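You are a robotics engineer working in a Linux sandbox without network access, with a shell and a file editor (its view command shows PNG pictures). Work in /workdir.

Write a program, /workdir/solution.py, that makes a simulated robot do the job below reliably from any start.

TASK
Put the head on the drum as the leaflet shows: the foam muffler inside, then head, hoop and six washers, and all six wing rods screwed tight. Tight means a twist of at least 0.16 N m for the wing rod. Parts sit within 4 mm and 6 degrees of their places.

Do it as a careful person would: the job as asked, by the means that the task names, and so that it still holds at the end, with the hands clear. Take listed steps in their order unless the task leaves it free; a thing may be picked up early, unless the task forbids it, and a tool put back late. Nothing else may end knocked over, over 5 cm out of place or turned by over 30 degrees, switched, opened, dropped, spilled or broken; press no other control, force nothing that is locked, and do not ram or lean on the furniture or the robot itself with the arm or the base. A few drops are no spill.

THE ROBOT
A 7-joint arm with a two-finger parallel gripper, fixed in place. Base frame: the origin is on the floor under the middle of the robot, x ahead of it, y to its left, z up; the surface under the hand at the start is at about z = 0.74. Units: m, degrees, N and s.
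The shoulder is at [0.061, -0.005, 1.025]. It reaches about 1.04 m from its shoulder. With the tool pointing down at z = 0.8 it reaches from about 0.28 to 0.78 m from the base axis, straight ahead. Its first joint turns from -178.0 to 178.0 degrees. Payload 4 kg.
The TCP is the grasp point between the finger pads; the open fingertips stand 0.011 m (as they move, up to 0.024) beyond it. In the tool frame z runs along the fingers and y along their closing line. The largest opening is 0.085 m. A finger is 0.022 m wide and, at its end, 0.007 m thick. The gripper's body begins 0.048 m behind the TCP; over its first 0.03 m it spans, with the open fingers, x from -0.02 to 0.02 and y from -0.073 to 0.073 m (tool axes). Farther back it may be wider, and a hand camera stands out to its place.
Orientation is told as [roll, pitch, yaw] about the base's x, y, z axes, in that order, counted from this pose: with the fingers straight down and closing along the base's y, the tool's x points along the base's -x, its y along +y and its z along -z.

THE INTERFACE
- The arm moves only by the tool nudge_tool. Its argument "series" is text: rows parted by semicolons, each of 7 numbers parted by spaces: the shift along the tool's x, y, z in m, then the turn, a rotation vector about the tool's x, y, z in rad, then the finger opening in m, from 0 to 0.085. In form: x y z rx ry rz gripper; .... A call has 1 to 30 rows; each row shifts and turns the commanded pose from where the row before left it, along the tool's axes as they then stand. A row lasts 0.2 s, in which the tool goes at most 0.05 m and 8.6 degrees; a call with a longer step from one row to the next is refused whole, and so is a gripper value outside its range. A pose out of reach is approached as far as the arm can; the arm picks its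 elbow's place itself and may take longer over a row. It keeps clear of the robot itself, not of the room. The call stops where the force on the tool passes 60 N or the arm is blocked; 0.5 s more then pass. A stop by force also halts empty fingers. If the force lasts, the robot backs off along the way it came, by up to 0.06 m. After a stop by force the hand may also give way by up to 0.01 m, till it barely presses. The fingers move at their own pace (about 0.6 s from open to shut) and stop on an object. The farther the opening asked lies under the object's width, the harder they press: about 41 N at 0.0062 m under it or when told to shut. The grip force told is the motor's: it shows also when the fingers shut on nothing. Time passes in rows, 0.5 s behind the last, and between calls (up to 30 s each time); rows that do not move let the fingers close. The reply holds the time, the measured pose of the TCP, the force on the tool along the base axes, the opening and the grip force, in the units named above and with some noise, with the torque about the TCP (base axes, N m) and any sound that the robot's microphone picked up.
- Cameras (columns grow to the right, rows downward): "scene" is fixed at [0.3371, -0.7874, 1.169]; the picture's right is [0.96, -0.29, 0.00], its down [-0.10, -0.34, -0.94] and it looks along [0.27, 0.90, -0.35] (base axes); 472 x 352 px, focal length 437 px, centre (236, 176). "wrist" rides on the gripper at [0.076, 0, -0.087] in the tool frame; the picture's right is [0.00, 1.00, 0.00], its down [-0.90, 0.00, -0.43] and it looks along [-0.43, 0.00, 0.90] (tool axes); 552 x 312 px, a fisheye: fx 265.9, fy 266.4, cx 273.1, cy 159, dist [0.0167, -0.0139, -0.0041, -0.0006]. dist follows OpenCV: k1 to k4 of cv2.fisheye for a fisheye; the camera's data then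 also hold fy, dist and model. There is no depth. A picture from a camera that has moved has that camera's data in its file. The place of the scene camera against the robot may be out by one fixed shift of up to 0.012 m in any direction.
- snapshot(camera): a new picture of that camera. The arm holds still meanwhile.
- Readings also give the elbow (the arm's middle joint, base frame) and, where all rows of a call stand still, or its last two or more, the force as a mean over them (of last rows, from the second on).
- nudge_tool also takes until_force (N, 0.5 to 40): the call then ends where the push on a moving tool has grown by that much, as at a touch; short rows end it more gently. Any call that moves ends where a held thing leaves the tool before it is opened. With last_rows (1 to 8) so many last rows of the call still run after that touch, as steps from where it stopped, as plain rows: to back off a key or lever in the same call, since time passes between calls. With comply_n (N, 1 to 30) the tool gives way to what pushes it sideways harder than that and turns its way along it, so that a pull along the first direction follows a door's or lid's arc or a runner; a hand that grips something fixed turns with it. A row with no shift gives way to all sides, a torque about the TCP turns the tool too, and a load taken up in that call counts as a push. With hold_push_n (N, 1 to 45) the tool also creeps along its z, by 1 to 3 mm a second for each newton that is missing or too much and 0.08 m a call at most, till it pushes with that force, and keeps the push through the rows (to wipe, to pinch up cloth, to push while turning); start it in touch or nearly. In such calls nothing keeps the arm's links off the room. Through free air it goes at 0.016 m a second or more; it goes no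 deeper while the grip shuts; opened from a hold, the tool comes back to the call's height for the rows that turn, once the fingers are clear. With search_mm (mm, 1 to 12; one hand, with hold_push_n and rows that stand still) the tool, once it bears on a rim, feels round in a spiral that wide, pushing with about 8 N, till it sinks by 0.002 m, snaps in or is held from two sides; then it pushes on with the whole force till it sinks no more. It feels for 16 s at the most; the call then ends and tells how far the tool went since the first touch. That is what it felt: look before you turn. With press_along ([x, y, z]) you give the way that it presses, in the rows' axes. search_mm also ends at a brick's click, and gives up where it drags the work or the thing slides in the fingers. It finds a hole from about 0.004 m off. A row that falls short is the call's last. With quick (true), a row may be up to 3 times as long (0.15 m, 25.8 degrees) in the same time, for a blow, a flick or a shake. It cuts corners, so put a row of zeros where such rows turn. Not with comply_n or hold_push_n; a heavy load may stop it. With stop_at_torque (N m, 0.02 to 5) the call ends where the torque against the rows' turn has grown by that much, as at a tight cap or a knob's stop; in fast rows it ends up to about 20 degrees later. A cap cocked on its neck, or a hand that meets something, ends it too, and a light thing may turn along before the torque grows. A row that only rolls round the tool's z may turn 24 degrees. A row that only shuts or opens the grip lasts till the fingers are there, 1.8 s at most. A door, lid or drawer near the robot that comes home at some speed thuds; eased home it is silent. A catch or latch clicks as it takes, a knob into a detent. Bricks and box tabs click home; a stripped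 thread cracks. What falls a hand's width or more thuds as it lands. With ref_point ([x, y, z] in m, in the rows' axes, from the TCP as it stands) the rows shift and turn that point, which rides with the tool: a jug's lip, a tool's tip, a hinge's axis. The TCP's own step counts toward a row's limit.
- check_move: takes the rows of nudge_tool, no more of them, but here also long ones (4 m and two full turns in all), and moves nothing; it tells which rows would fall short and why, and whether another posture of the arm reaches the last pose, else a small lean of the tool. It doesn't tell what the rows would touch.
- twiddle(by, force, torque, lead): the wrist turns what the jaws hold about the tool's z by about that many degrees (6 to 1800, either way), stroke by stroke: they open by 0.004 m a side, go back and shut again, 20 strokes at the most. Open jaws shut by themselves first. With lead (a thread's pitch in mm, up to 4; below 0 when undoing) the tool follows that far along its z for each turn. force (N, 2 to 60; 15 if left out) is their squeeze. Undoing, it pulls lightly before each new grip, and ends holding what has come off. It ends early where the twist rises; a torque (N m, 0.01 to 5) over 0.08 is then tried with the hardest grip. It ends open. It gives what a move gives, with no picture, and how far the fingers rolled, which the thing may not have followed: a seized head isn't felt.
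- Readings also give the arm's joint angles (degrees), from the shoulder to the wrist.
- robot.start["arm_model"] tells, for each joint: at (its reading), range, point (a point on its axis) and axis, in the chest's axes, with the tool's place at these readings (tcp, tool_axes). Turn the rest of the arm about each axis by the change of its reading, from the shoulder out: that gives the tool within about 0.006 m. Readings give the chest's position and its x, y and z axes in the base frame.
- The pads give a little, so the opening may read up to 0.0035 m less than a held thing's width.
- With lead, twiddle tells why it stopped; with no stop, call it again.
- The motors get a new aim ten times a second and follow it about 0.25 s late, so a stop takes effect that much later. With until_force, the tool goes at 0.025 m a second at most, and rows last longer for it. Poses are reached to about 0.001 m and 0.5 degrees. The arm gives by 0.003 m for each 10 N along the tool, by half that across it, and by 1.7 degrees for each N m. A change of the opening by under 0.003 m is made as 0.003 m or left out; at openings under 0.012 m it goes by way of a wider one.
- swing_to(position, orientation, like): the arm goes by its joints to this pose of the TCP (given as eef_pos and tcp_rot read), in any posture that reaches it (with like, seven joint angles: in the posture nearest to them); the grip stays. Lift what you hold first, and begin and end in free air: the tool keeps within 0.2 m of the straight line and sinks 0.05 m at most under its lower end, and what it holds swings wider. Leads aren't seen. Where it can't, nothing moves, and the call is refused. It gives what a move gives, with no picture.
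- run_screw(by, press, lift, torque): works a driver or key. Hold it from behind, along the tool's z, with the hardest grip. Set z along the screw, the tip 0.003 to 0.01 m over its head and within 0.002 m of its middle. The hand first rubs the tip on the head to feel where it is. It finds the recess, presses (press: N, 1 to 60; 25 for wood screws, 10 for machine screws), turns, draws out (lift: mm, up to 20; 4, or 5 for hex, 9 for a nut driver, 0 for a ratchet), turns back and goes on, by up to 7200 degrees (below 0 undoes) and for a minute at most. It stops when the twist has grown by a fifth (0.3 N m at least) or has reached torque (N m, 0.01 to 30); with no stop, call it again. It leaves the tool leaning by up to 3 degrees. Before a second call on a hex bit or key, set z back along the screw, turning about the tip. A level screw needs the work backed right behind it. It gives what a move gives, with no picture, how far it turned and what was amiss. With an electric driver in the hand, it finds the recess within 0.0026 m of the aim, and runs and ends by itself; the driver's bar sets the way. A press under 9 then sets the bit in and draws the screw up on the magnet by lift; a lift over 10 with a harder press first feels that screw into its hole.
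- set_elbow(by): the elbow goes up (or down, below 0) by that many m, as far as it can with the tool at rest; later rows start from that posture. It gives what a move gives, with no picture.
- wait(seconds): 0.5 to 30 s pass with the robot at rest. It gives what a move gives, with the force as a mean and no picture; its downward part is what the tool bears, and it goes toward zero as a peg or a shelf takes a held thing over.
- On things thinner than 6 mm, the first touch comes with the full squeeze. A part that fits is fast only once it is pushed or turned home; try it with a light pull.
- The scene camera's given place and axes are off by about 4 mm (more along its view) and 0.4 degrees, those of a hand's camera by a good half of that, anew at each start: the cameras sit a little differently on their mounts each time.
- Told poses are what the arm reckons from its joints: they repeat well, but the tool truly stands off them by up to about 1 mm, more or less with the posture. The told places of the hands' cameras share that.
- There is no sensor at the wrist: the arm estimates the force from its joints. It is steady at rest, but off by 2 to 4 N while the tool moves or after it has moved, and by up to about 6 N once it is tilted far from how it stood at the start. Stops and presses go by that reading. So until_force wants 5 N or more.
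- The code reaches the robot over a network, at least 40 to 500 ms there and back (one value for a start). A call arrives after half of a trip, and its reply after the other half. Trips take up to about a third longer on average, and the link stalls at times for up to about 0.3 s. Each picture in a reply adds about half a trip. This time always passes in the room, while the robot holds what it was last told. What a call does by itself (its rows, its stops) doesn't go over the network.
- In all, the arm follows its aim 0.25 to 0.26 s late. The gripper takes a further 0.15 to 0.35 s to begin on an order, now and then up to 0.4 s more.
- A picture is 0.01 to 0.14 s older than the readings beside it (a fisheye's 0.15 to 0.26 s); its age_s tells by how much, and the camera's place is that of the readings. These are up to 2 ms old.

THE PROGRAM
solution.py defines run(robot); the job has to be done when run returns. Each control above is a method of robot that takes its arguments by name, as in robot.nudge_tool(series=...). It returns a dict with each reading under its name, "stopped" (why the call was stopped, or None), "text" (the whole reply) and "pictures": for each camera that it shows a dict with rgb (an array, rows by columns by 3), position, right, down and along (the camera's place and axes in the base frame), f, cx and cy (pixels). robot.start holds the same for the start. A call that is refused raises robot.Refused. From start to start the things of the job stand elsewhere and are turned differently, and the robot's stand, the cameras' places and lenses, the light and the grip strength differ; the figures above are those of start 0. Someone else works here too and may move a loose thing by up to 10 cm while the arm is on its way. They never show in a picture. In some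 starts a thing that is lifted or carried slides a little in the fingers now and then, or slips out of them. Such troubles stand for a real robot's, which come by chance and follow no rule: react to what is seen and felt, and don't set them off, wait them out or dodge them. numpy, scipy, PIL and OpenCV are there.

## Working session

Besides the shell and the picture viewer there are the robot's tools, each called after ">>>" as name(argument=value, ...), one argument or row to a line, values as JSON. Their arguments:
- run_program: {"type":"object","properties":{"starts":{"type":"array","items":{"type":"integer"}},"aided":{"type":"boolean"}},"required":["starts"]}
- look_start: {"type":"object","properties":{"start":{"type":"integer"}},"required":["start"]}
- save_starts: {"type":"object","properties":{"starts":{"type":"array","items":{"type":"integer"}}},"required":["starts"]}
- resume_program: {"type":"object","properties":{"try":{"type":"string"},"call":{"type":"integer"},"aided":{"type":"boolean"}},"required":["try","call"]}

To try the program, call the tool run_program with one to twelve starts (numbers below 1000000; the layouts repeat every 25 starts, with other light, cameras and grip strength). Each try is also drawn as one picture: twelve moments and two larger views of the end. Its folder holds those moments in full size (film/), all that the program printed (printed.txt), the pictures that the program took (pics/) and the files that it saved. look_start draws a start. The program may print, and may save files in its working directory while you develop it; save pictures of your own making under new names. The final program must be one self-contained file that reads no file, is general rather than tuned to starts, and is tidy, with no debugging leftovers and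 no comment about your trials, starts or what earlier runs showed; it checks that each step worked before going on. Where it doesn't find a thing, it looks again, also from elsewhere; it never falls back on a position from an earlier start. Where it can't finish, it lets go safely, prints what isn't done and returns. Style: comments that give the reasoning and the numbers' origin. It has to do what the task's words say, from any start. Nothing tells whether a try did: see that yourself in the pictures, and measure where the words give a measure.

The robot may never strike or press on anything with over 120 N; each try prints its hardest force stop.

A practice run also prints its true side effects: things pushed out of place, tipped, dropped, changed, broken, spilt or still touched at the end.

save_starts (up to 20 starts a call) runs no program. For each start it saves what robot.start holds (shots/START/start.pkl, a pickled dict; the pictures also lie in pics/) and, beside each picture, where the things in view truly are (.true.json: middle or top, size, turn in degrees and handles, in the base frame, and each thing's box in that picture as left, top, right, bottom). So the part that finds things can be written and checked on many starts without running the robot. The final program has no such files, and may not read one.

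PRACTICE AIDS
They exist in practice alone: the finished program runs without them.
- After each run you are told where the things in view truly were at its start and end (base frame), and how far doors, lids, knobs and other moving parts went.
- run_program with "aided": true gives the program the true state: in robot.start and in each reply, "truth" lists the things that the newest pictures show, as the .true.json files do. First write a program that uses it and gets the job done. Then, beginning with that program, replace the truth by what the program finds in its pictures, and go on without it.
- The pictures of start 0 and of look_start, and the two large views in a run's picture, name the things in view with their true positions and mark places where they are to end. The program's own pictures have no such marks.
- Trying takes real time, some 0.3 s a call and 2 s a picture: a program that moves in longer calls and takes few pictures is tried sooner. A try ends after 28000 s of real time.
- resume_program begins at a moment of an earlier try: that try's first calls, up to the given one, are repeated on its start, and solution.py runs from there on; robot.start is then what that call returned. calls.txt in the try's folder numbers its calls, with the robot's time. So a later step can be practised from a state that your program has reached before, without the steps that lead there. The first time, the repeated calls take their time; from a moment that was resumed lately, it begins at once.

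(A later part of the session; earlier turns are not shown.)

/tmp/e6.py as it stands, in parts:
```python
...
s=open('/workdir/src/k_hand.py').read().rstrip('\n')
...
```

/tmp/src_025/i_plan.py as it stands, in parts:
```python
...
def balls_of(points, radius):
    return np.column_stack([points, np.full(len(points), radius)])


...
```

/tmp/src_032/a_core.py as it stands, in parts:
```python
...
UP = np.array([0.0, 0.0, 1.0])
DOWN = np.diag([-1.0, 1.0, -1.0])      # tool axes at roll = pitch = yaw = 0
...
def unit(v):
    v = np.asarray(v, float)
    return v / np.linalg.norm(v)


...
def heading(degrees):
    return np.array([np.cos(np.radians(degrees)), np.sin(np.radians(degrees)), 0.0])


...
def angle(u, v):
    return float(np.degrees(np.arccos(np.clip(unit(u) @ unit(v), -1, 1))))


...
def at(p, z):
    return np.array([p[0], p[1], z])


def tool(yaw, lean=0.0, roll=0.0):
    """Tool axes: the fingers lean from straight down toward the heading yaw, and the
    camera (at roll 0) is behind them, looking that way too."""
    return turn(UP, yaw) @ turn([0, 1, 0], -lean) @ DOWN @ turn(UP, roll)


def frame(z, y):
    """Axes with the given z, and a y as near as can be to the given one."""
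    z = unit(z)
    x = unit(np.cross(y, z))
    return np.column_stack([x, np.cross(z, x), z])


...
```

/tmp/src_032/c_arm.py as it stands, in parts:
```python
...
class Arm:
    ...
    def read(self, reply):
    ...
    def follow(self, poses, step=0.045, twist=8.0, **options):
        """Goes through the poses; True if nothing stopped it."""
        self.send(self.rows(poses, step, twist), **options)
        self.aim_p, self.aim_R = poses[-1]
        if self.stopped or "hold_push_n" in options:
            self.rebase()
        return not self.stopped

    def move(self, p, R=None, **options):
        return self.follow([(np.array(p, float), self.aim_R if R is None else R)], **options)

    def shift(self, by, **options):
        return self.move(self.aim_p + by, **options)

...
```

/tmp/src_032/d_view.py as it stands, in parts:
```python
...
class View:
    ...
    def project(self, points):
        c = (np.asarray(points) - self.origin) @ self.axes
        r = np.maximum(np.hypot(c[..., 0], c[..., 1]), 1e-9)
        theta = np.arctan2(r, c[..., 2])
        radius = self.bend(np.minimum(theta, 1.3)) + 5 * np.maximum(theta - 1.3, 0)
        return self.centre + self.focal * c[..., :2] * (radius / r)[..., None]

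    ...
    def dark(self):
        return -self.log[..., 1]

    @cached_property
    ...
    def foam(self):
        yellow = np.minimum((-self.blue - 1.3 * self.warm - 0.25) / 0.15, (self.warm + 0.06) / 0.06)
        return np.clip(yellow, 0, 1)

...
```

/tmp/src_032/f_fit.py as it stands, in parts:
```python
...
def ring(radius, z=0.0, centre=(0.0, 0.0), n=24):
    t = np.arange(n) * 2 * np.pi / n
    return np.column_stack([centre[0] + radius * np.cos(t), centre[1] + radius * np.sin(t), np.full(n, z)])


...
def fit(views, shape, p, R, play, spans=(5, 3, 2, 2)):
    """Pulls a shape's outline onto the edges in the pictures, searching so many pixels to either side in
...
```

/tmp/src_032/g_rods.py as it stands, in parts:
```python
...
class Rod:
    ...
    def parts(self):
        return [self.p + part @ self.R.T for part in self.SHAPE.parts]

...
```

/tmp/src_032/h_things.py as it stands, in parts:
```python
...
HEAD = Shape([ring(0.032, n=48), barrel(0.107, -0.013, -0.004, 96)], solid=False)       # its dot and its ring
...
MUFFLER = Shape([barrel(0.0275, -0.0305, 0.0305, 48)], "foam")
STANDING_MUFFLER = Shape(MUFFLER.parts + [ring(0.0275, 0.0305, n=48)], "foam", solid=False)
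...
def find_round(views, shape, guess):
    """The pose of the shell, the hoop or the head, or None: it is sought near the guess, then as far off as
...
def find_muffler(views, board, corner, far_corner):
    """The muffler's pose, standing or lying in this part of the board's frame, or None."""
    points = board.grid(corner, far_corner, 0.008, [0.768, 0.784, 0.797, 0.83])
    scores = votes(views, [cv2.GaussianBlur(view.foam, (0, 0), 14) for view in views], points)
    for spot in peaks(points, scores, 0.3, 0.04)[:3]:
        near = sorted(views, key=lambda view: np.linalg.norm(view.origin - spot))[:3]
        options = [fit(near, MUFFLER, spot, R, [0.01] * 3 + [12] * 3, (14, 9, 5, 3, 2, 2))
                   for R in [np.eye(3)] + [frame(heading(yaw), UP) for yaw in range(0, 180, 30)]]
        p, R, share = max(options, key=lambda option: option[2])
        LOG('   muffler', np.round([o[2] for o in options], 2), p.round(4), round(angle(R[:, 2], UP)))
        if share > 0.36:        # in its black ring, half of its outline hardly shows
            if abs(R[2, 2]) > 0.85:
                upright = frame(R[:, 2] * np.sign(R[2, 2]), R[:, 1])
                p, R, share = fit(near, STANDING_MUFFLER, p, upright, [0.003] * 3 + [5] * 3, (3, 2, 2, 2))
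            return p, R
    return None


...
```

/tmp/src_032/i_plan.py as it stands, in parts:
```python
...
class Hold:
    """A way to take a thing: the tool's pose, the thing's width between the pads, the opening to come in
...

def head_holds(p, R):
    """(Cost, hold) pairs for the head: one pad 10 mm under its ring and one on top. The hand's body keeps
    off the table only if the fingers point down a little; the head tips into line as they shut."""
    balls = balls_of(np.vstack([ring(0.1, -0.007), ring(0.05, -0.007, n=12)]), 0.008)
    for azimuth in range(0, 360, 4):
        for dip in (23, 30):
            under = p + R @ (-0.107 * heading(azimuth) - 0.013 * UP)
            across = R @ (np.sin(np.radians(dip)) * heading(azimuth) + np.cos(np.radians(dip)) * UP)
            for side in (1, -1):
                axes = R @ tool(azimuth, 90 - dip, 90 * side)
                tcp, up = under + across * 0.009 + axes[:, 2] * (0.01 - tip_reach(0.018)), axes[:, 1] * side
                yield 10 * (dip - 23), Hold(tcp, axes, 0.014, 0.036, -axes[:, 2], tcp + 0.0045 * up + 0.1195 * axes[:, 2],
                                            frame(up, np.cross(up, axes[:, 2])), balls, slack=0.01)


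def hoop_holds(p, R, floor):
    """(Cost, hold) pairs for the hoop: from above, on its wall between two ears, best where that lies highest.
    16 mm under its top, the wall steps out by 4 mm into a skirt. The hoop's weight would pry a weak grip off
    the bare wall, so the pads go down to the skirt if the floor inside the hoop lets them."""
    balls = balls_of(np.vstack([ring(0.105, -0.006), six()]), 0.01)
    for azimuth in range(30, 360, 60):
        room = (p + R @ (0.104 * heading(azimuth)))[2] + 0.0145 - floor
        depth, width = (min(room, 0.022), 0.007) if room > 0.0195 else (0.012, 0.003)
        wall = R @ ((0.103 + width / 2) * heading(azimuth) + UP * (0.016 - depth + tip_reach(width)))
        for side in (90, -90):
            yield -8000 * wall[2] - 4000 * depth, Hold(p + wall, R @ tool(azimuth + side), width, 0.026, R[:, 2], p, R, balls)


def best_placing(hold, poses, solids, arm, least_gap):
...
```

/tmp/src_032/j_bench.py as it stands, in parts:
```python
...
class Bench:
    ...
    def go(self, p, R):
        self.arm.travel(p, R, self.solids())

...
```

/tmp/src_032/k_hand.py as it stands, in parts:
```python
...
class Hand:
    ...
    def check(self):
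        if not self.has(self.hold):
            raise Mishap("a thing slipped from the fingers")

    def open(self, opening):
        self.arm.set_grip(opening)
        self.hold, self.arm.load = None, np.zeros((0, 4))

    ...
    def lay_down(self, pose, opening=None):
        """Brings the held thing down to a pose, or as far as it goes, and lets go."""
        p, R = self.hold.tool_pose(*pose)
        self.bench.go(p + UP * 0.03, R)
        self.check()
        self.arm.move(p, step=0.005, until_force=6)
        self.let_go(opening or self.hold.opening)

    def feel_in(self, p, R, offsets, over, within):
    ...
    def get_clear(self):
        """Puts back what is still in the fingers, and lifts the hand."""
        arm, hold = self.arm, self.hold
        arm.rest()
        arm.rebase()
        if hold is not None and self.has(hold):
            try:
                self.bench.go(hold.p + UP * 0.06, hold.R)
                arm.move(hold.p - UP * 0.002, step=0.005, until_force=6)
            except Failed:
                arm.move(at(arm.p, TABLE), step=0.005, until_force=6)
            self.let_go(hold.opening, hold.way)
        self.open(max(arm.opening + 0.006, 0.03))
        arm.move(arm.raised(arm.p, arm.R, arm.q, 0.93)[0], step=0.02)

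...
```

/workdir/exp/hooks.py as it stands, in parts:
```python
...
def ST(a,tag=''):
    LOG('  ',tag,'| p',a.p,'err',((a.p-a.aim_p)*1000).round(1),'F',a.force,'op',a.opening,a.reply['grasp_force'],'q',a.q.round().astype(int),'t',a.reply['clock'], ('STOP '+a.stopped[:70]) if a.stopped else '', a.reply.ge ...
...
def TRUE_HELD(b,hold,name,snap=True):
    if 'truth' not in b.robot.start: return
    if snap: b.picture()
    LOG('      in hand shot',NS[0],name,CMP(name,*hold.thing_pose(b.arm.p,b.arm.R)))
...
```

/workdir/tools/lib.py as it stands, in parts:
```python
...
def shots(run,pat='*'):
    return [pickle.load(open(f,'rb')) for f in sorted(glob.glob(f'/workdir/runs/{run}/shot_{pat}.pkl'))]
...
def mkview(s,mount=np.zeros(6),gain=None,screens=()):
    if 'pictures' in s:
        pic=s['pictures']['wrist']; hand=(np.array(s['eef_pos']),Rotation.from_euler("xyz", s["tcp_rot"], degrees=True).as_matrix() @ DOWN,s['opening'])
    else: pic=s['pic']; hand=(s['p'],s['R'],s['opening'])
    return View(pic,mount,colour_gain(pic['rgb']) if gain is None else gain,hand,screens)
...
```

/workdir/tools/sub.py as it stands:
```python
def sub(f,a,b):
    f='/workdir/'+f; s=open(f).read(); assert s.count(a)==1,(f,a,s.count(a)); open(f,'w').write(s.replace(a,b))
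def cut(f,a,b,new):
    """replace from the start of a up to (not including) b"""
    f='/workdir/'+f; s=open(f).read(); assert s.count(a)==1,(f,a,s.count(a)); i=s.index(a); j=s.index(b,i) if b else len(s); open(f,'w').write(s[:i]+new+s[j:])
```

View /workdir/view/a.png

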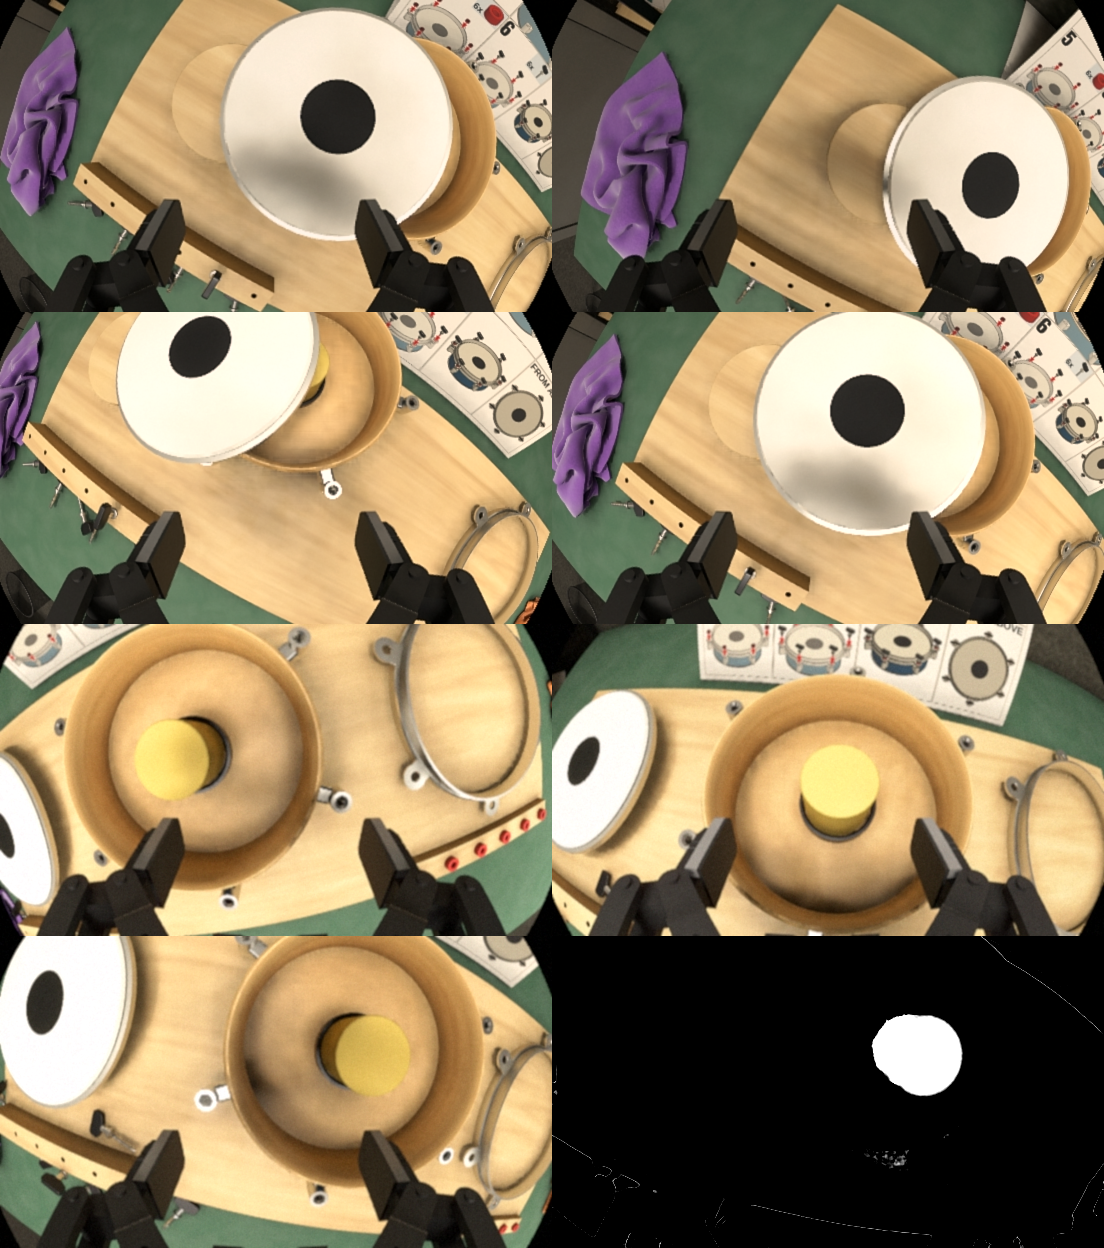

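```bash
cd /workdir && cat > /tmp/muf.py <<'E'
exec(open('/workdir/tools/lib.py').read())
import re,os
LOG=lambda *a:None
cases=[]
for f in sorted(glob.glob('/workdir/runs/0[23][0-9]_*/log.txt'))[-75:]:
    run=f.split('/')[-2]
    for m in re.finditer(r'muffler shot (\d+)',open(f).read()): cases.append((run,int(m.group(1))))
cases+= [('032_start255',33),('032_start255',36)]
def cover(views,p,R):
    sc=[]
    for view in views:
        mask=np.zeros(view.foam.shape,np.uint8)
        cv2.fillConvexPoly(mask,cv2.convexHull(view.project(p+MUFFLER.parts[0]@R.T).round().astype(np.int32)),1)
        near=cv2.dilate(mask,np.ones((15,15)))*view.free
        sc.append((view.foam*mask*near).sum()/(np.maximum(view.foam,mask)*near).sum().clip(1))
    return np.mean(sc)
out=[]
for run,n in cases[int(sys.argv[1])::2]:
    try: S=[shots(run,'%03d'%k)[0] for k in (n-2,n-1,n)]
    except IndexError: continue
    t=[t for s in S for t in (s['truth'] or []) if 'muffler' in t['name']]
    if not t: continue
    c=np.array(t[-1]['centre']); V=[mkview(s,s['mount'],s['gain']) for s in S]
    spot=c+np.random.default_rng(n).normal(0,.004,3)
    opts=[fit(V,MUFFLER,spot,R,[0.01]*3+[12]*3,(14,9,5,3,2,2)) for R in [np.eye(3)]+[frame(heading(y),UP) for y in range(0,180,30)]]
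    opt2=[fit(V,MUFFLER,spot,R,[0.01]*3+[12]*3,(14,9,5,3,3)) for R in [np.eye(3)]+[frame(heading(y),UP) for y in range(0,180,30)]]
    p,R,sh=max(opts,key=lambda o:o[2]); cv=[cover(V,*o[:2]) for o in opts]
    p2,R2,sh2=max(opt2,key=lambda o:o[2]); cv2_=[cover(V,*o[:2]) for o in opt2]
    q,Q,_=fit(V,STANDING_MUFFLER,p,frame(R[:,2]*np.sign(R[2,2]),R[:,1]),[0.003]*3+[5]*3,(3,2,2,2))
    print(run,n,'z%.3f tilt %d'%(c[2],t[-1]['tilt']),'sh %.2f cov %.2f/%.2f'%(sh,max(cv),sorted(cv)[-2]),'| paint sh %.2f/%.2f'%(sh2,sorted(o[2] for o in opt2)[-2]),((p2-c)*1000).round(1),'%.1f'%angle(R2[:,2],UP),'| fin',((q-c)*1000).round(1),'%.1f'%angle(Q[:,2],UP),flush=True)
E
(python3 /tmp/muf.py 0 > /tmp/m0.txt &  python3 /tmp/muf.py 1 > /tmp/m1.txt; wait); cat /tmp/m0.txt /tmp/m1.txt | wc -l; cat /tmp/m0.txt /tmp/m1.txt | sort -k7 -n | head -24; echo; cat /tmp/m0.txt /tmp/m1.txt | grep -v "tilt 0 " | head
```

```text
129
032_start255 36 z0.796 tilt 0 sh 0.00 cov 0.00/0.00 | paint sh 0.00/0.00 [-4.4 -1.2 -1.1] 0.0 | fin [-4.4 -1.2 -1.1] 0.0
032_start255 33 z0.796 tilt 0 sh 0.32 cov 0.94/0.76 | paint sh 0.85/0.21 [-1.   1.9 -1.2] 3.1 | fin [-1.7  1.4 -0.5] 0.9
030_start230 25 z0.796 tilt 0 sh 0.38 cov 0.94/0.77 | paint sh 0.71/0.19 [ 0.6 -0.8 -1.7] 2.1 | fin [-0.1 -1.4 -1. ] 1.4
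032_start254 25 z0.796 tilt 0 sh 0.38 cov 0.94/0.78 | paint sh 0.76/0.23 [ 1.9  0.2 -0.9] 2.2 | fin [ 1.7  0.7 -0.2] 1.7
032_start259 26 z0.796 tilt 0 sh 0.40 cov 0.94/0.74 | paint sh 0.83/0.19 [ 1.1 -0.2 -0.8] 2.4 | fin [ 0.4 -0.2 -0.8] 0.5
030_start220 25 z0.796 tilt 0 sh 0.41 cov 0.92/0.75 | paint sh 0.86/0.22 [ 1.4  2.2 -1.4] 2.3 | fin [ 0.6  2.3 -1.2] 0.7
032_start251 25 z0.796 tilt 0 sh 0.42 cov 0.95/0.78 | paint sh 0.82/0.23 [ 0.8 -0.6 -1.6] 2.1 | fin [-0.  -0.3 -1.1] 1.1
028_start180 30 z0.796 tilt 0 sh 0.43 cov 0.94/0.76 | paint sh 0.71/0.20 [ 0.3 -0.3 -1.1] 2.0 | fin [ 0.  -0.4 -0.8] 2.4
028_start182 35 z0.796 tilt 0 sh 0.45 cov 0.92/0.76 | paint sh 0.77/0.22 [-0.2  0.6 -2.3] 2.3 | fin [-0.9  0.2 -1.5] 1.1
032_start262 26 z0.796 tilt 0 sh 0.45 cov 0.96/0.76 | paint sh 0.76/0.23 [ 1.2 -0.8 -1. ] 1.9 | fin [ 0.4 -0.4 -0.9] 0.4
028_start180 25 z0.801 tilt 12 sh 0.46 cov 0.95/0.77 | paint sh 0.76/0.22 [-0.6 -0.6 -1.6] 10.9 | fin [-1.1 -0.1 -1.6] 11.1
030_start227 33 z0.796 tilt 0 sh 0.46 cov 0.95/0.78 | paint sh 0.84/0.21 [ 0.7 -2.6 -2.7] 1.7 | fin [ 0.  -1.9 -3.5] 0.7
032_start253 27 z0.796 tilt 0 sh 0.47 cov 0.95/0.77 | paint sh 0.78/0.22 [ 1.1  0.7 -1.2] 1.2 | fin [ 0.7  0.5 -0.8] 0.1
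028_start188 25 z0.796 tilt 0 sh 0.48 cov 0.94/0.77 | paint sh 0.78/0.23 [ 0.5 -1.  -2.1] 1.3 | fin [-0.3 -0.6 -2. ] 1.3
032_start260 27 z0.796 tilt 0 sh 0.48 cov 0.95/0.78 | paint sh 0.84/0.22 [ 0.5  0.7 -1. ] 2.1 | fin [-0.2  0.4 -0.6] 0.9
024_start127 24 z0.796 tilt 0 sh 0.49 cov 0.94/0.78 | paint sh 0.82/0.24 [ 0.9 -0.2 -1.6] 2.0 | fin [ 0.4 -0.5 -1. ] 0.5
024_start130 24 z0.796 tilt 0 sh 0.49 cov 0.95/0.77 | paint sh 0.81/0.21 [ 1.4 -0.4 -1.1] 1.6 | fin [ 1.  -0.9 -1.4] 1.2
024_start149 24 z0.796 tilt 0 sh 0.49 cov 0.95/0.77 | paint sh 0.86/0.24 [ 0.8 -0.2 -1.3] 1.8 | fin [ 0.1  0.1 -1.8] 1.6
028_start184 25 z0.796 tilt 0 sh 0.50 cov 0.95/0.78 | paint sh 0.88/0.22 [ 0.9 -0.1 -1.8] 1.6 | fin [ 0.1 -0.3 -1.1] 1.0
032_start255 28 z0.784 tilt 0 sh 0.50 cov 0.91/0.75 | paint sh 0.72/0.21 [-0.8  0.9 -0.7] 2.6 | fin [-0.9  1.   0.6] 0.6
023_start121 22 z0.796 tilt 0 sh 0.51 cov 0.91/0.73 | paint sh 0.85/0.23 [ 0.2  0.1 -0.8] 1.8 | fin [-0.7 -0.1 -1.2] 0.3
024_start139 29 z0.796 tilt 180 sh 0.51 cov 0.94/0.78 | paint sh 0.83/0.23 [ 0.3 -0.2 -1. ] 1.8 | fin [-0.3 -0.9 -0.6] 0.9
030_start219 38 z0.796 tilt 180 sh 0.51 cov 0.95/0.78 | paint sh 0.88/0.22 [-0.   2.3 -2. ] 2.0 | fin [-0.9  1.9 -2.2] 0.7
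028_start186 25 z0.796 tilt 0 sh 0.52 cov 0.94/0.77 | paint sh 0.77/0.23 [ 1.  -0.7 -1.6] 1.3 | fin [ 0.6 -0.2 -1.3] 0.6

023_start114 22 z0.767 tilt 90 sh 0.77 cov 0.96/0.96 | paint sh 0.83/0.83 [-0.6  0.6  1.5] 90.5 | fin [ 0.   0.4 -1. ] 88.0
023_start114 30 z0.767 tilt 90 sh 0.76 cov 0.96/0.96 | paint sh 0.91/0.88 [-0.7  0.1  1.1] 89.6 | fin [-0.1 -0.1 -1.5] 88.6
023_start114 38 z0.767 tilt 90 sh 0.70 cov 0.97/0.96 | paint sh 0.92/0.85 [-0.4  0.4  1. ] 89.2 | fin [-0.9 -0.1 -0.5] 91.0
023_start114 46 z0.767 tilt 90 sh 0.74 cov 0.96/0.96 | paint sh 0.86/0.84 [-0.3  0.5  1.4] 89.3 | fin [ 0.5  0.2 -1.3] 88.2
023_start124 18 z0.777 tilt 17 sh 0.88 cov 0.96/0.78 | paint sh 0.84/0.27 [-0.2  0.7 -1. ] 16.6 | fin [ 0.7  0.8 -1.8] 16.4
024_start139 19 z0.767 tilt 90 sh 0.85 cov 0.97/0.97 | paint sh 0.83/0.83 [-0.1  0.2  0.4] 83.8 | fin [-0.6  0.5 -1. ] 89.8
024_start139 29 z0.796 tilt 180 sh 0.51 cov 0.94/0.78 | paint sh 0.83/0.23 [ 0.3 -0.2 -1. ] 1.8 | fin [-0.3 -0.9 -0.6] 0.9
028_start180 25 z0.801 tilt 12 sh 0.46 cov 0.95/0.77 | paint sh 0.76/0.22 [-0.6 -0.6 -1.6] 10.9 | fin [-1.1 -0.1 -1.6] 11.1
028_start182 30 z0.801 tilt 12 sh 0.57 cov 0.91/0.75 | paint sh 0.76/0.21 [-0.8  0.7 -2.5] 9.9 | fin [-0.9  0.1 -0.9] 10.2
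028_start189 20 z0.767 tilt 90 sh 0.85 cov 0.97/0.97 | paint sh 0.81/0.81 [ 0.4 -0.5  0.7] 90.3 | fin [ 0.8 -0.1 -2.1] 89.1
```

```bash
cd /workdir && cat /tmp/m0.txt /tmp/m1.txt | awk '{print $13, $0}' | sort -n | head -8 | cut -c1-170; cat src/l_rack.py src/n_fasten.py | head -c 29000
```

```text
0.00/0.00 032_start255 36 z0.796 tilt 0 sh 0.00 cov 0.00/0.00 | paint sh 0.00/0.00 [-4.4 -1.2 -1.1] 0.0 | fin [-4.4 -1.2 -1.1] 0.0
0.66/0.20 028_start180 20 z0.784 tilt 0 sh 0.55 cov 0.93/0.75 | paint sh 0.66/0.20 [ 0.3 -0.6 -1.4] 2.6 | fin [-0.2 -0.6 -0.6] 1.8
0.70/0.25 028_start182 25 z0.802 tilt 13 sh 0.54 cov 0.93/0.79 | paint sh 0.70/0.25 [-0.9  0.2 -3.6] 10.8 | fin [-1.5  0.5 -1.5] 13.1
0.71/0.19 030_start230 25 z0.796 tilt 0 sh 0.38 cov 0.94/0.77 | paint sh 0.71/0.19 [ 0.6 -0.8 -1.7] 2.1 | fin [-0.1 -1.4 -1. ] 1.4
0.71/0.20 028_start180 30 z0.796 tilt 0 sh 0.43 cov 0.94/0.76 | paint sh 0.71/0.20 [ 0.3 -0.3 -1.1] 2.0 | fin [ 0.  -0.4 -0.8] 2.4
0.72/0.21 032_start255 28 z0.784 tilt 0 sh 0.50 cov 0.91/0.75 | paint sh 0.72/0.21 [-0.8  0.9 -0.7] 2.6 | fin [-0.9  1.   0.6] 0.6
0.72/0.26 023_start100 18 z0.770 tilt 0 sh 0.83 cov 0.96/0.78 | paint sh 0.72/0.26 [ 0.4  0.2 -0.4] 0.4 | fin [ 0.6  0.1 -1.4] 0.3
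0.73/0.24 023_start106 18 z0.770 tilt 0 sh 0.91 cov 0.96/0.78 | paint sh 0.73/0.24 [0.8 0.2 0.8] 0.1 | fin [ 1.   0.2 -1.2] 0.3


# ---------------------------------------------------------------------------- standing the rods in the rack

class Racking:
    """The rods lie about, but can be screwed in only when held from above. So each is taken with the tool
    leaning toward its tip, turned upright and stood in the rack. One that lies badly for that is first
    laid down elsewhere."""
    DEPTH = 0.016       # how far into its hole a rod is put before it is let slide home

    def __init__(self, hand):
        self.hand, self.bench, self.arm = hand, hand.bench, hand.arm

    def hole_poses(self, holes):
        """Poses of a rod put into these holes, each with a cost: far holes are a last resort, and rods
        that still lie by a hole would be harder to get at."""
        bench, poses = self.bench, []
        for k in holes:
            hole = bench.board.rack_holes[k]
            cost = 30 * (not self.arm.reaches(hole + UP * 0.09, tool(bearing(hole) + 180)))
            cost += sum(12 for rod in bench.rods if rod.hole is None and np.linalg.norm((rod.p - hole)[:2]) < 0.06)
            poses += [(cost, hole + UP * (Rod.TIP - self.DEPTH), frame(-UP, heading(yaw)))
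                      for yaw in range(0, 360, 15)]
        return poses

    def table_poses(self, rod):
        """Poses of the rod laid on free table with its tip pointing away from the robot."""
        poses, flat = [], at(rod.axis, 0) + 1e-6
        level = turn_onto(rod.axis, 0.8 * unit(flat) + 0.2 * rod.axis) @ rod.R
        for cost, p in self.bench.free_places(0.06):
            for yaw in (-60, -35, 35, 60):
                R = turn(UP, bearing(p) + yaw - bearing(level[:, 2])) @ level
                low = clearance(p, R, Rod.BALLS, [])
                poses.append((cost + 30 * np.linalg.norm(p - rod.p), p + UP * (0.003 - low), R))
        return poses

    def plan(self, rod, force):
        """A hold on the rod, the hole to put it in (None for the table) and its pose there; or None. Only
        with `force` may the fingers push other rods aside."""
        bench, arm = self.bench, self.arm
        holes = [k for k in range(6) if all(other.hole != k for other in bench.rods)]
        with bench.without(rod):
            fixed, loose = bench.fixed(), bench.loose()
            ways = (((ENDS, FLATS), True, self.hole_poses(holes), 0.003),
                    ((ENDS, FLATS, SHANK, LENGTH), False, self.table_poses(rod), -0.001))
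        for faces, upright, poses, least_gap in ways:
            for hold in islice(small_holds(rod, faces, fixed, loose, arm, upright), 8):
                k = None if hold.crowded and not force else best_placing(hold, poses, fixed + loose, arm, least_gap)
                if k is not None:
                    return hold, holes[k // 24] if upright else None, poses[k][1:]
        return None

    def stand(self, k, pose):
        """Brings the held rod over hole k, looks at its tip and the hole, and puts it in. The camera can't
        tell how far off the tip is, so that way is felt out. False if the hole isn't found."""
        arm, bench, hold = self.arm, self.bench, self.hand.hold
        p, R = hold.tool_pose(*pose)
        bench.go(p + UP * (self.DEPTH + 0.008), R)
        view = bench.picture()
        rod = Rod(*hold.thing_pose(arm.p, arm.R))
        place, axes, share = fit([view], Rod.STEM_SHAPE, rod.p, rod.R, [0.0007] * 3 + [3] * 3, (8, 5, 3, 2, 2))
        tip = Rod(place, axes).tip if share > 0.4 else rod.tip
        hole = bench.board.rack_holes[k]
        seen, _, clear = fit([view], HOLE, hole, np.eye(3), [0.001] * 3 + [0] * 3, (5, 3, 2))
        miss = at((seen if clear > 0.6 else hole) - tip, 0)
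        LOG('   hover share %.2f tip moved %s hole %.2f moved %s miss %s' % (share, (tip - rod.tip).round(4), clear, (seen - hole).round(4), miss.round(4)))
        TRUE_ROD(bench, hold)
        ahead = unit(at(hole - view.origin, 0))
        offsets = [(x * ahead + y * np.cross(UP, ahead)) / 1000 for x, y in
                   ((0, 0), (-2.6, 0), (2.6, 0), *product((-1.3, 1.3), (-2.2, 2.2)), (-5.2, 0), (5.2, 0))]
        return self.hand.feel_in(at(arm.p + miss, p[2]), R, offsets, self.DEPTH + 0.004, self.DEPTH / 2)

    def put_down(self, rod, k, pose):
        """Stands the held rod in hole k. If there is none, or it isn't found, the rod is laid on the table."""
        hand, bench, hold = self.hand, self.bench, self.hand.hold
        if k is not None and self.stand(k, pose):
            hand.let_go(hold.opening)
            if bench.check_hole(k) is None:
                bench.expect_rod(bench.board.rack_holes[k])
            return
        if k is not None:
            self.arm.shift(UP * 0.045)
            poses = self.table_poses(rod)
            k = best_placing(hold, poses, bench.solids(), self.arm, -0.001)
            if k is None:
                raise Mishap("there is no room to lay a rod down")
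            pose = poses[k][1:]
        hand.lay_down(pose)
        bench.rods.append(Rod(*pose))

    def take(self, rod, hold, lift=0.07):
        with self.bench.without(rod):
            self.hand.take(hold, lift)
        self.bench.rods.remove(rod)

    def drag(self, rod):
        """Lays the shut fingertips on the wing of a rod that no hold suits, and draws it toward more room."""
        bench, arm, hand = self.bench, self.arm, hand_shape(0.0)
        with bench.without(rod):
            fixed, loose = bench.fixed(), bench.loose()
        wing = rod.p + Rod.WING[:, :3] @ rod.R.T
        top = wing[wing[:, 2] > wing[:, 2].max() - 0.003].mean(0) + UP * 0.0015
        around = rod.p + 0.015 * rod.axis + np.vstack([ring(r, z) for r in (0.02, 0.035, 0.05) for z in (0, 0.02)])
        options = []
        for way in map(heading, range(0, 360, 15)):
            path = np.outer([0, 0.01, 0.02, 0.035], way)
            scrape = clearance(rod.p + path + UP * 0.002, rod.R, Rod.BALLS, fixed)
            if scrape.min() < min(scrape[0], 0) - 0.001:
                continue
            crowding = np.mean(gaps((around + path[-1])[:, None], -0.002, fixed + loose) < 0)
            cost = 300 * crowding + 300 * abs(np.hypot(*(top + path[-1])[:2]) - 0.55)
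            for lean, yaw, off in product((0, 15, 30), range(0, 360, 30), (0, 0.004, 0.007)):
                R = turn(np.cross(top, UP), lean) @ tool(bearing(way) + yaw)
                tips = hand[TIP_CORNERS, :3] @ R.T
                p = top + off * way - tips[tips[:, 2] < tips[:, 2].min() + 0.002].mean(0)
                options.append((cost + lean + 1500 * off + 8 * (yaw % 90 > 0), p, R, path))
        options = sorted(options, key=lambda option: option[0])
        for solids, (_, p, R, path) in product((fixed + loose, fixed), options):
            way = p + np.vstack([path - UP * 0.002, np.outer([0.02, 0.04], UP)])
            if clearance(way, R, hand, solids).min() > 0.001 and arm.reaches(p, R) and arm.reaches(way[-1], R):
                break
        else:
            return
        LOG('PLAN drag', bench.board.local(top), 'way %.0f lean %.0f' % (wrap(bearing(path[-1]) - bench.board.yaw), angle(R[:, 2], -UP)), 'cpu %.0f' % _t.process_time())
        arm.set_grip(0)
        bench.go(p + UP * 0.04, R)
        if arm.move(p + UP * 0.008, step=0.008, until_force=9):
            arm.move(p - UP * 0.005, step=0.0015, until_force=6)
        ST(arm, 'on wing %.4f' % (arm.p[2] - p[2]))
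        # After a touch the hand barely presses; 1.5 mm more is 5 N.
        arm.follow([(arm.aim_p + step - UP * 0.0015, R) for step in path], step=0.004, until_force=18)
        ST(arm, 'dragged')
        arm.shift(UP * 0.04, step=0.012)
        bench.rods.remove(rod)
        bench.expect_rod(rod.p + path[-2])

    def run(self, force, least=375):
        """Racks the loose rods that can be got at and have that score, those nearest to the rack first, while
        it is empty."""
        bench, passed = self.bench, []
        for _ in range(20):
            waiting = [rod for rod in bench.rods if rod.hole is None
                       and all(np.linalg.norm(rod.p - p) > 0.012 for p in passed)]
            if not waiting:
                return
            rod = min(waiting, key=lambda rod: bench.board.rack.distance(rod.p))
            with self.hand.mending():
                rod = bench.study(rod.p + 0.012 * rod.axis, least)
                plan = rod and self.plan(rod, force)
                if plan:
                    PLAN(rod, *plan)
                    self.take(rod, plan[0])
                    self.put_down(rod, *plan[1:])
                elif rod:
                    LOG('no plan', bench.board.local(rod.p))
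                    passed.append(rod.p)
                    if force and all(np.linalg.norm(rod.p - p) > 0.004 for p in passed[:-1]):
                        self.drag(rod)
            if self.hand.lost_at is not None:
                bench.expect_rod(at(self.hand.lost_at, Board.TOP))

    def rack_all(self):
        """Goes on till pictures have shown a rod in the rack for each lug that has none."""
        bench = self.bench
        for attempt, least in enumerate((375, 330, 300, 275, 250)):
            if attempt:
                bench.survey()
                if len(bench.rods) + len(bench.screwed) < 6:
                    bench.survey(wide=True)
            for force in (False, True):
                self.run(force, least)
                if len(bench.standing()) >= 6:
                    return


# ---------------------------------------------------------------------------- the washers

class Washers:
    ON_STRIP, ON_EAR = Board.STRIP_TOP + 0.0045, EAR_TOP + 0.0045      # heights of a washer's middle

    def __init__(self, hand):
        self.hand, self.bench, self.arm = hand, hand.bench, hand.arm
        self.seats = list(range(6))         # of the strip, where a washer may still be
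        self.lost_at = None

    def inspect(self, k):
        """Looks at ear k. Tells whether it is "bare" or has a washer that is "seated" or "askew", and where."""
        bench = self.bench
        for attempt in range(3):
            ear = at(bench.ears()[k], self.ON_EAR)
            view = bench.look_at_lug(k, ear[2], other_way=attempt == 1)
            washer, level = washer_near(view, ear)
            if washer is None:
                place, share = bench.sight(view, EAR, bench.hoop, k)
                EARLOG(bench, k, place, share, None)
                if share > 0.5:
                    return "bare", at(place, self.ON_EAR)
            else:
                EARLOG(bench, k, washer, level, ear)
                if level and np.linalg.norm(washer - ear) < 0.005:
                    return "seated", washer
            if attempt == 1:
                bench.locate_drum()
        if washer is None:
            raise Failed("an ear of the hoop is not in sight")
        return "askew", washer

    def upright_hold(self, p):
        """A hold from straight above, if can be with the tool turned as it is. The fingertips stop 2.5 mm over
        what the washer's body rests on. By a wall the pads take it near their edge, and must not take the wall."""
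        tcp, balls = p + UP * (tip_reach(0.016) - 0.002), np.array([[0, 0, 0, 0.011]])
        solids, shutting = self.bench.solids(), np.vstack([hand_shape(opening) for opening in (0.016, 0.02, 0.024)])
        for yaws in ([bearing(-self.arm.aim_R[:, 0])], bearing(p) + 180 + np.arange(-90, 91, 30)):
            holds = [(5000 * abs(shift), Hold(tcp + shift * heading(yaw), tool(yaw), 0.016, 0.03, UP, p, tool(yaw),
                                              balls, squeeze=0.012, slack=0.0018))
                     for yaw, shift in product(yaws, (0, 0.007, -0.007))]
            for hold in ranked(holds, solids, self.arm, 0.002):
                if clearance(hold.p, hold.R, shutting, solids) > 0.0005:
                    return hold
        return None

    def turn_stray(self, washer):
        """Stands a stray washer on free table or, if no hold allows that, lays it there; tells where."""
        bench, arm = self.bench, self.arm
        places = sorted(bench.free_places(0.05), key=lambda place: place[0] + 30 * np.linalg.norm(place[1] - washer.p))
        holds = list(islice(small_holds(washer, (ROUND_SIDE, HEIGHT), bench.fixed(), bench.loose(), arm, True), 10))
        for standing, hold in product((True, False), holds):
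            across = np.cross(hold.R[:, 1], UP)
            # The corner of a leaning pad may reach lower than the washer, which then has a little way to fall.
            poses = [(cost + 7000 * fall, at(p, TABLE + 0.008 + fall), turn(UP, yaw) @ turn_onto(washer.axis, axis) @ washer.R)
                     for axis in ([-UP] if standing else [across, -across, heading(bearing(washer.axis))])
                     for (cost, p), yaw, fall in product(places[:3], range(0, 360, 30), (0, 0.003, 0.006, 0.009))]
            k = best_placing(hold, poses, bench.solids(), arm, 0.0)
            if k is not None:
                LOG('PLAN washer', standing, hold.width, 'lean %.0f' % angle(hold.R[:, 2], -UP), poses[k][1])
                self.hand.take(hold)
                self.hand.lay_down(poses[k][1:])
                return poses[k][1]
        raise Failed("a washer can't be got at")

    def take_stray(self, guess):
        """Takes a washer that has left its place, after standing it on its stem if need be."""
        bench = self.bench
        known = [*bench.washers.values()] + [at(bench.board.washer_seats[k], self.ON_STRIP) for k in self.seats]
        for _ in range(5):
            washer = bench.locate_washer(guess, known)
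            hold = angle(washer.axis, -UP) < 15 and self.upright_hold(washer.p)
            if hold:
                return self.hand.take(hold, lift=0.05)
            guess = self.turn_stray(washer)
        raise Mishap("a washer doesn't stay on its stem")

    def take_next(self):
        """Takes the next washer from the strip or, when that is empty, from where one was lost."""
        bench = self.bench
        while self.seats:
            seat = at(bench.board.washer_seats[self.seats.pop(0)], self.ON_STRIP)
            p, level = washer_near(bench.look_down(seat), seat)
            if p is not None:
                WASHLOG(p)
                hold = level and self.upright_hold(p)
                return self.hand.take(hold, lift=0.05) if hold else self.take_stray(p)
        self.take_stray(self.lost_at)

    def put_in(self, ear, R):
        """Feels the held washer's stem, 3 mm long, into the ear's hole, which leaves it under 1 mm of play."""
        if R @ self.hand.hold.inner_p @ unit(at(ear - self.bench.hoop[0], 0)) > 0.003:
            R = turn(UP, 180) @ R       # it is at the pads' edge, and they would come down on the hoop
        p, R = self.hand.hold.tool_pose(ear - 0.0005 * UP, R)
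        self.bench.go(p + UP * 0.02, R)
        if not self.hand.feel_in(p, R, [np.zeros(3), *ring(0.0012, n=5), *ring(0.0024, n=8)], 0.007, 0.0022):
            raise Mishap("a washer didn't go into its ear")
        self.hand.let_go(0.026)

    def seat(self, k):
        """Sees to it that a washer sits in ear k, and notes just where."""
        bench = self.bench
        for _ in range(8):
            with self.hand.mending():
                bench.washers.pop(k, None)
                state, p = self.inspect(k)
                if state == "seated":
                    bench.washers[k] = p
                    return
                ear = p if state == "bare" else at(bench.ears()[k], self.ON_EAR)
                outward = bearing(ear - bench.hoop[0])
                R = min((tool(outward), tool(outward + 180)), key=lambda R: turn_between(R, self.arm.aim_R))
                if state == "askew":
                    self.take_stray(p)
                else:
                    self.take_next()
                self.put_in(ear, R)
                continue
            self.seats, self.lost_at = list(range(6)), self.hand.whereabouts(self.lost_at)      # put back, or lost
        raise Failed("a washer doesn't sit in its ear")


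# ---------------------------------------------------------------------------- screwing the rods in

class Screwing:
    THREAD = 0.809      # where a rod's tip meets the thread; six turns of 1 mm later it is tight
    TIGHT = 0.26        # N m: the 0.16 asked for, and several times the noise of the reading
    WIDE = 0.042        # the opening in which the fingers pass round a wing

    def __init__(self, hand, racking, washers):
        self.hand, self.racking, self.washers, self.bench, self.arm = hand, racking, washers, hand.bench, hand.arm
        self.turns = {}         # that each rod has made, by the number of its lug
        self.caught = set()     # the lugs whose rods have withstood a pull

    def next_rod(self):
        """Looks at the racked rod nearest to the drum; if there is none, all rods are sought and racked anew."""
        bench = self.bench
        for attempt in range(3):
            for old in bench.racked():
                rod = bench.check_hole(old.hole, [bearing(old.R[:, 0]), bearing(-old.R[:, 0])])
                if rod is not None:
                    return rod
            if attempt < 2:
                bench.locate_drum()
                self.racking.rack_all()
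        raise Failed("a rod is missing")

    def find_thread(self, p, R):
        """Lowers the rod, which is through its washer, toward the tool's place p, 4 mm short of which it should
        meet the thread. On the lug's top, 3 mm higher, it would topple; but it may as well have slid by that
        much in the fingers. So an early stop is compared with stops round about, as far as the hoop gives."""
        hand, straight = self.hand, [np.zeros(3)]
        around = [*ring(0.0015, n=4), *ring(0.003, n=7)][:11 if len(self.caught) < 2 else 4]
        if not (hand.feel_in(p, R, straight, 0.011, 0.0054)
                or hand.feel_in(p, R, around, 0.011, self.arm.p[2] - p[2] - 0.002)):
            hand.feel_in(p, R, straight, 0.011, 0)

    def insert(self, k):
        """Takes a rod from the rack and puts it through washer k into the lug."""
        bench, arm, hand = self.bench, self.arm, self.hand
        rod = self.next_rod()
        with bench.without(rod):
            fixed, loose, seat = bench.fixed(), bench.loose(), bench.washers[k]
        place = at(seat, LUG_TOP + 0.004 + Rod.TIP)
        poses = [(0, place, frame(-UP, heading(bearing(seat) + yaw))) for yaw in range(0, 360, 15)]
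        for hold in islice(small_holds(rod, (FLATS, ENDS), fixed, loose, arm, True), 12):
            i = best_placing(hold, poses, fixed + loose, arm, 0.002)
            if i is not None:
                break
        else:
            raise Failed("a rod in the rack can't be got at")
        PLAN(rod, hold, k, poses[i][1:])
        self.racking.take(rod, hold, lift=0.055)
        p, R = hold.tool_pose(*poses[i][1:])
        bench.go(p + UP * 0.035, R)
        # A rod that gives in the fingers swings about their closing line, so its tip is felt for across that.
        across = unit(np.cross(R[:, 1], UP))
        if not hand.feel_in(p, R, np.outer([0, 0.004, -0.004, 0.008, -0.008], across), 0.028, 0.008):
            self.racking.put_down(rod, rod.hole, (rod.p + UP * (Rod.TIP - Rod.COLLAR - Racking.DEPTH), rod.R))
            raise Mishap("a rod didn't go through its washer")
        # The hoop is still loose for the first rod, and can swing about that for the second: it comes along.
        drag = at(bench.lugs()[k] - seat, 0) * (len(self.caught) < 2)
        for other in self.caught:
            pinned = unit(at(bench.screwed[other].p - seat, 0))
            drag = drag - (drag @ pinned) * pinned
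        LOG('   drag', (drag * 1000).round(1))
        p = at(arm.aim_p + drag, p[2])
        arm.move(p, step=0.001)
        self.find_thread(p - UP * 0.011, R)
        place = hold.thing_pose(arm.aim_p, R)[0]
        hand.open(self.WIDE)
        bench.screwed[k], self.turns[k] = Rod(at(place, self.THREAD + Rod.TIP), poses[i][2]), 0.0

    def find_wing(self, k):
        """Looks at rod k again, for the drum shifts a little when a rod comes tight. False if it is gone."""
        bench = self.bench
        for attempt in range(3):
            if attempt == 2:
                bench.locate_drum()
            place = bench.screwed[k].p
            rod = wing_near(bench.look_at_lug(k, place[2], other_way=attempt == 1), place)
            WINGLOG(bench, k, rod)
            if rod is not None:
                bench.screwed[k] = rod
                return True
        if k not in self.caught:
            del bench.screwed[k]
        return k in self.caught

    def at_wing(self, k):
        """The TCP's place with the tool upright and the pads over all of the wing."""
        return self.bench.screwed[k].p + UP * (tip_reach(0.007) - 0.006)

    def take_wing(self, k):
        """Takes rod k by its wing's flats, with the tool upright and turned as far back as it can be in a
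        stroke; tells by how much it can then turn on."""
        bench, arm = self.bench, self.arm
        rod, p = bench.screwed[k], self.at_wing(k)
        middle = bearing(rod.p) + 180       # of the strokes; there the last joint is in the middle of its range
        back = wrap(bearing(rod.R[:, 0]) - middle - 10, 180) + 10
        if np.linalg.norm(arm.p - p) > 0.006 or angle(arm.R[:, 2], -UP) > 2:
            if np.linalg.norm(arm.p - p) < 0.03:
                arm.shift(UP * 0.035, step=0.012)
            arm.grip = self.WIDE
            bench.go(p + UP * 0.04, tool(middle))
            arm.move(p, step=0.008, until_force=9)
            arm.report_trouble()
        arm.roll(wrap(bearing(-arm.aim_R[:, 0]) - middle) - back)
        arm.refine(at_most=2)
        arm.move(p, tool(middle + back))
        if not 0.004 < arm.set_grip(0) < (0.016 if self.turns[k] > 5.8 else 0.01):     # a tight wing may stay aslant
            ST(arm, 'no wing')
            self.hand.let_go(self.WIDE)
            raise Mishap("the fingers missed a wing")
        return back + 90

    def twist(self):
        """The torque about the upright, as a mean at rest."""
        self.arm.rest(1.0)
        return self.arm.reply["ft_torque"][2]

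    def stroke(self, k):
        """Turns rod k by up to half a turn, and keeps hold of it. True if it met with resistance."""
        bench, arm = self.bench, self.arm
        left, resists = self.take_wing(k), False
        while left > 1 and not resists:
            # The thread ends hard. Lest the drum turn or the wing pry the fingers off, that is neared in slow steps.
            by, before = min(left, max((5.93 - self.turns[k]) * 360, 23)), arm.aim_R
            arm.roll(by, by / 360000, 15 if self.turns[k] + by / 360 < 5.94 else 6, stop_at_torque=0.35)
            self.turns[k] += (wrap(bearing(before[:, 0]) - bearing(arm.aim_R[:, 0]) - 100) + 100) / 360
            left, resists = left - by, arm.stopped or arm.opening > 0.0078
        bench.screwed[k] = Rod(at(bench.screwed[k].p, self.THREAD + Rod.TIP - min(self.turns[k], 6) / 1000),
                               frame(-UP, arm.aim_R[:, 1]))
        return resists

    def screw(self, k, turns):
        """Turns rod k till it has made that many turns in all, or is tight. True if it is."""
        arm = self.arm
        for _ in range(24):
            if self.turns[k] >= turns:
                break
            loaded = self.twist() if self.stroke(k) else None
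            ST(arm, 'turns %.2f off %s' % (self.turns[k], ((arm.p - self.at_wing(k)) * 1000).round(1))) if loaded is not None or turns - self.turns[k] < .1 else 0
            arm.set_grip(self.WIDE)
            # The reading has an offset, which shows once the fingers are open.
            if loaded is not None and TWIST(loaded, self.twist()) > self.TIGHT:
                return True
        return False

    def withstands_pull(self, k):
        """Pulls by 2.5 mm, which is 8 N if the thread holds: not quite enough to tip the drum."""
        arm = self.arm
        self.take_wing(k)
        arm.rest()
        height, force = arm.p[2], arm.force[2]
        arm.shift(UP * 0.0025, step=0.001)
        arm.rest()
        rise, pull = arm.p[2] - height, force - arm.force[2]
        LOG('      pull rise %.1f force %.1f' % (rise * 1000, pull))
        arm.shift(-UP * 0.0025, step=0.001)
        return rise < 0.0017 or pull > 3.5

    def start(self, k):
        """Sees to it that a rod is in lug k and that its thread has caught."""
        bench, arm = self.bench, self.arm
        for _ in range(6):
            with self.hand.mending():
                if k not in bench.screwed or not self.find_wing(k):
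                    self.washers.seat(k)
                    self.insert(k)
                self.screw(k, self.turns[k] + 1.8)
                if self.withstands_pull(k):
                    self.caught.add(k)
                    if len(self.caught) == 2:
                        bench.hoop = at(bench.shell[0], EAR_TOP), bench.shell[1]
                    self.hand.let_go(self.WIDE)
                    return
                arm.follow([(arm.aim_p, arm.aim_R)] * 3, hold_push_n=8, search_mm=5)
                ST(arm, 'searched ' + arm.reply['text'][-300:])
                bench.screwed[k], self.turns[k] = Rod(at(arm.p, self.THREAD + Rod.TIP), bench.screwed[k].R), 0.0
                self.hand.let_go(self.WIDE)
        raise Failed("a rod doesn't catch in its lug")

    def tighten(self, k):
        for _ in range(4):
            with self.hand.mending():
                if k not in self.caught or not self.find_wing(k):
                    self.start(k)
                tight = self.screw(k, max(self.turns[k], 6) + 2)
                self.hand.let_go(self.WIDE)
                if tight:
                    return
                self.caught.discard(k)
        raise Failed("a rod is not tight")
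```

```bash
cd /workdir && python3 - <<'E'
exec(open('/workdir/tools/sub.py').read())
sub('src/d_view.py','''        return -self.log[..., 1]
''','''        return np.log(np.float32(263)) - self.log[..., 1]
''')
sub('src/h_things.py','''        options = [fit(near, MUFFLER, spot, R, [0.01] * 3 + [12] * 3, (14, 9, 5, 3, 2, 2))
''','''        # It is judged by its paint alone, for in bright light it hardly stands out from the wood otherwise.
        options = [fit(near, MUFFLER, spot, R, [0.01] * 3 + [12] * 3, (14, 9, 5, 3, 3))
''')
cut('src/h_things.py','        if share > 0.36:        # in its black','    return None\n\n\ndef find_cloths','''        if share > 0.4:
            shape = STANDING_MUFFLER if abs(R[2, 2]) > 0.85 else MUFFLER
            return fit(near, shape, p, R if R[2, 2] > 0 else R @ DOWN, [0.003] * 3 + [5] * 3, (3, 2, 2, 2))[:2]
''')
sub('src/i_plan.py','''def head_holds(p, R):''','''def drooping(balls, edge):
    """The balls of a thing that is held by its edge, and the same hanging down by 12 degrees, as it may when it
    slides in the fingers."""
    return np.vstack([balls, balls - np.outer((balls[:, :3] - edge) @ -unit(edge), [0, 0, 0.21, 0])])


def head_holds(p, R):''')
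sub('src/i_plan.py','''    balls = balls_of(np.vstack([ring(0.1, -0.007), ring(0.05, -0.007, n=12)]), 0.008)
''','''    balls = drooping(balls_of(np.vstack([ring(0.1, -0.007), ring(0.05, -0.007, n=12)]), 0.008), 0.107 * heading(180))
''')
sub('src/i_plan.py','''        for side in (90, -90):
            yield -8000 * wall[2] - 4000 * depth, Hold(p + wall, R @ tool(azimuth + side), width, 0.026, R[:, 2], p, R, balls)
''','''        for side in (90, -90):
            yield -8000 * wall[2] - 4000 * depth, Hold(p + wall, R @ tool(azimuth + side), width, 0.026, R[:, 2], p, R,
                                                       drooping(balls, 0.105 * heading(azimuth)))
''')
sub('src/m_parts.py','''        bench.go(p + UP * 0.03, R)
        hand.check()
        back = -unit(at(R[:, 2], 0))
        arm.follow([(p, R), (p + 0.003 * back, R)], step=0.004)
''','''        # It comes down 12 mm too far ahead: if it droops, its film then meets the rim and is tipped back into line.
        back = -unit(at(R[:, 2], 0))
        bench.go(p - 0.012 * back + UP * 0.065, R)
        hand.check()
        TRUE_HELD(bench, hold, 'head')
        arm.move(p - 0.012 * back, step=0.008, until_force=12)
        ST(arm, 'head over')
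        arm.shift(0.015 * back, step=0.004)
''')
sub('src/k_hand.py','''            try:
                self.bench.go(hold.p + UP * 0.06, hold.R)''','''            arm.shift(UP * 0.04, step=0.012)
            try:
                self.bench.go(hold.p + UP * 0.06, hold.R)''')
E
grep -h "in hand shot.*hoop" runs/03[02]_*/log.txt runs/028_*/log.txt | awk '{print $(NF-2)}' | sort | uniq -c
python3 - <<'E'
exec(open('/workdir/tools/lib.py').read())
for a,b in ((29,30),(33,34)):
    S=[shots('032_start263','%03d'%n)[0] for n in (a,b)]; V=[mkview(s,s['mount'],s['gain']) for s in S]
    r=find_round(V,HEAD,np.array([.68,.46,.8]) if a==29 else np.array([.68,.315,.8])); print(r and (r[0],angle(r[1][:,2],UP)))
E
```

```text
      1 2/1.0
      3 2/1.1
      6 2/1.2
      4 2/1.3
      5 2/1.4
      1 2/1.5
      4 3/1.3
      7 3/1.4
      1 3/1.5
      2 3/1.6
   round 0.04 0.14 [0.6619 0.4809 0.7977] tilt 14.1
   round 0.09 0.84 [0.714  0.3667 0.8315] tilt 10.7
(array([0.714 , 0.3667, 0.8315]), 10.667912512000992)
   round 0.04 0.11 [0.6625 0.3124 0.825 ] tilt 6.6
   round 0.10 0.88 [0.7142 0.3671 0.8317] tilt 11.6
(array([0.7142, 0.3671, 0.8317]), 11.619861859361984)
```

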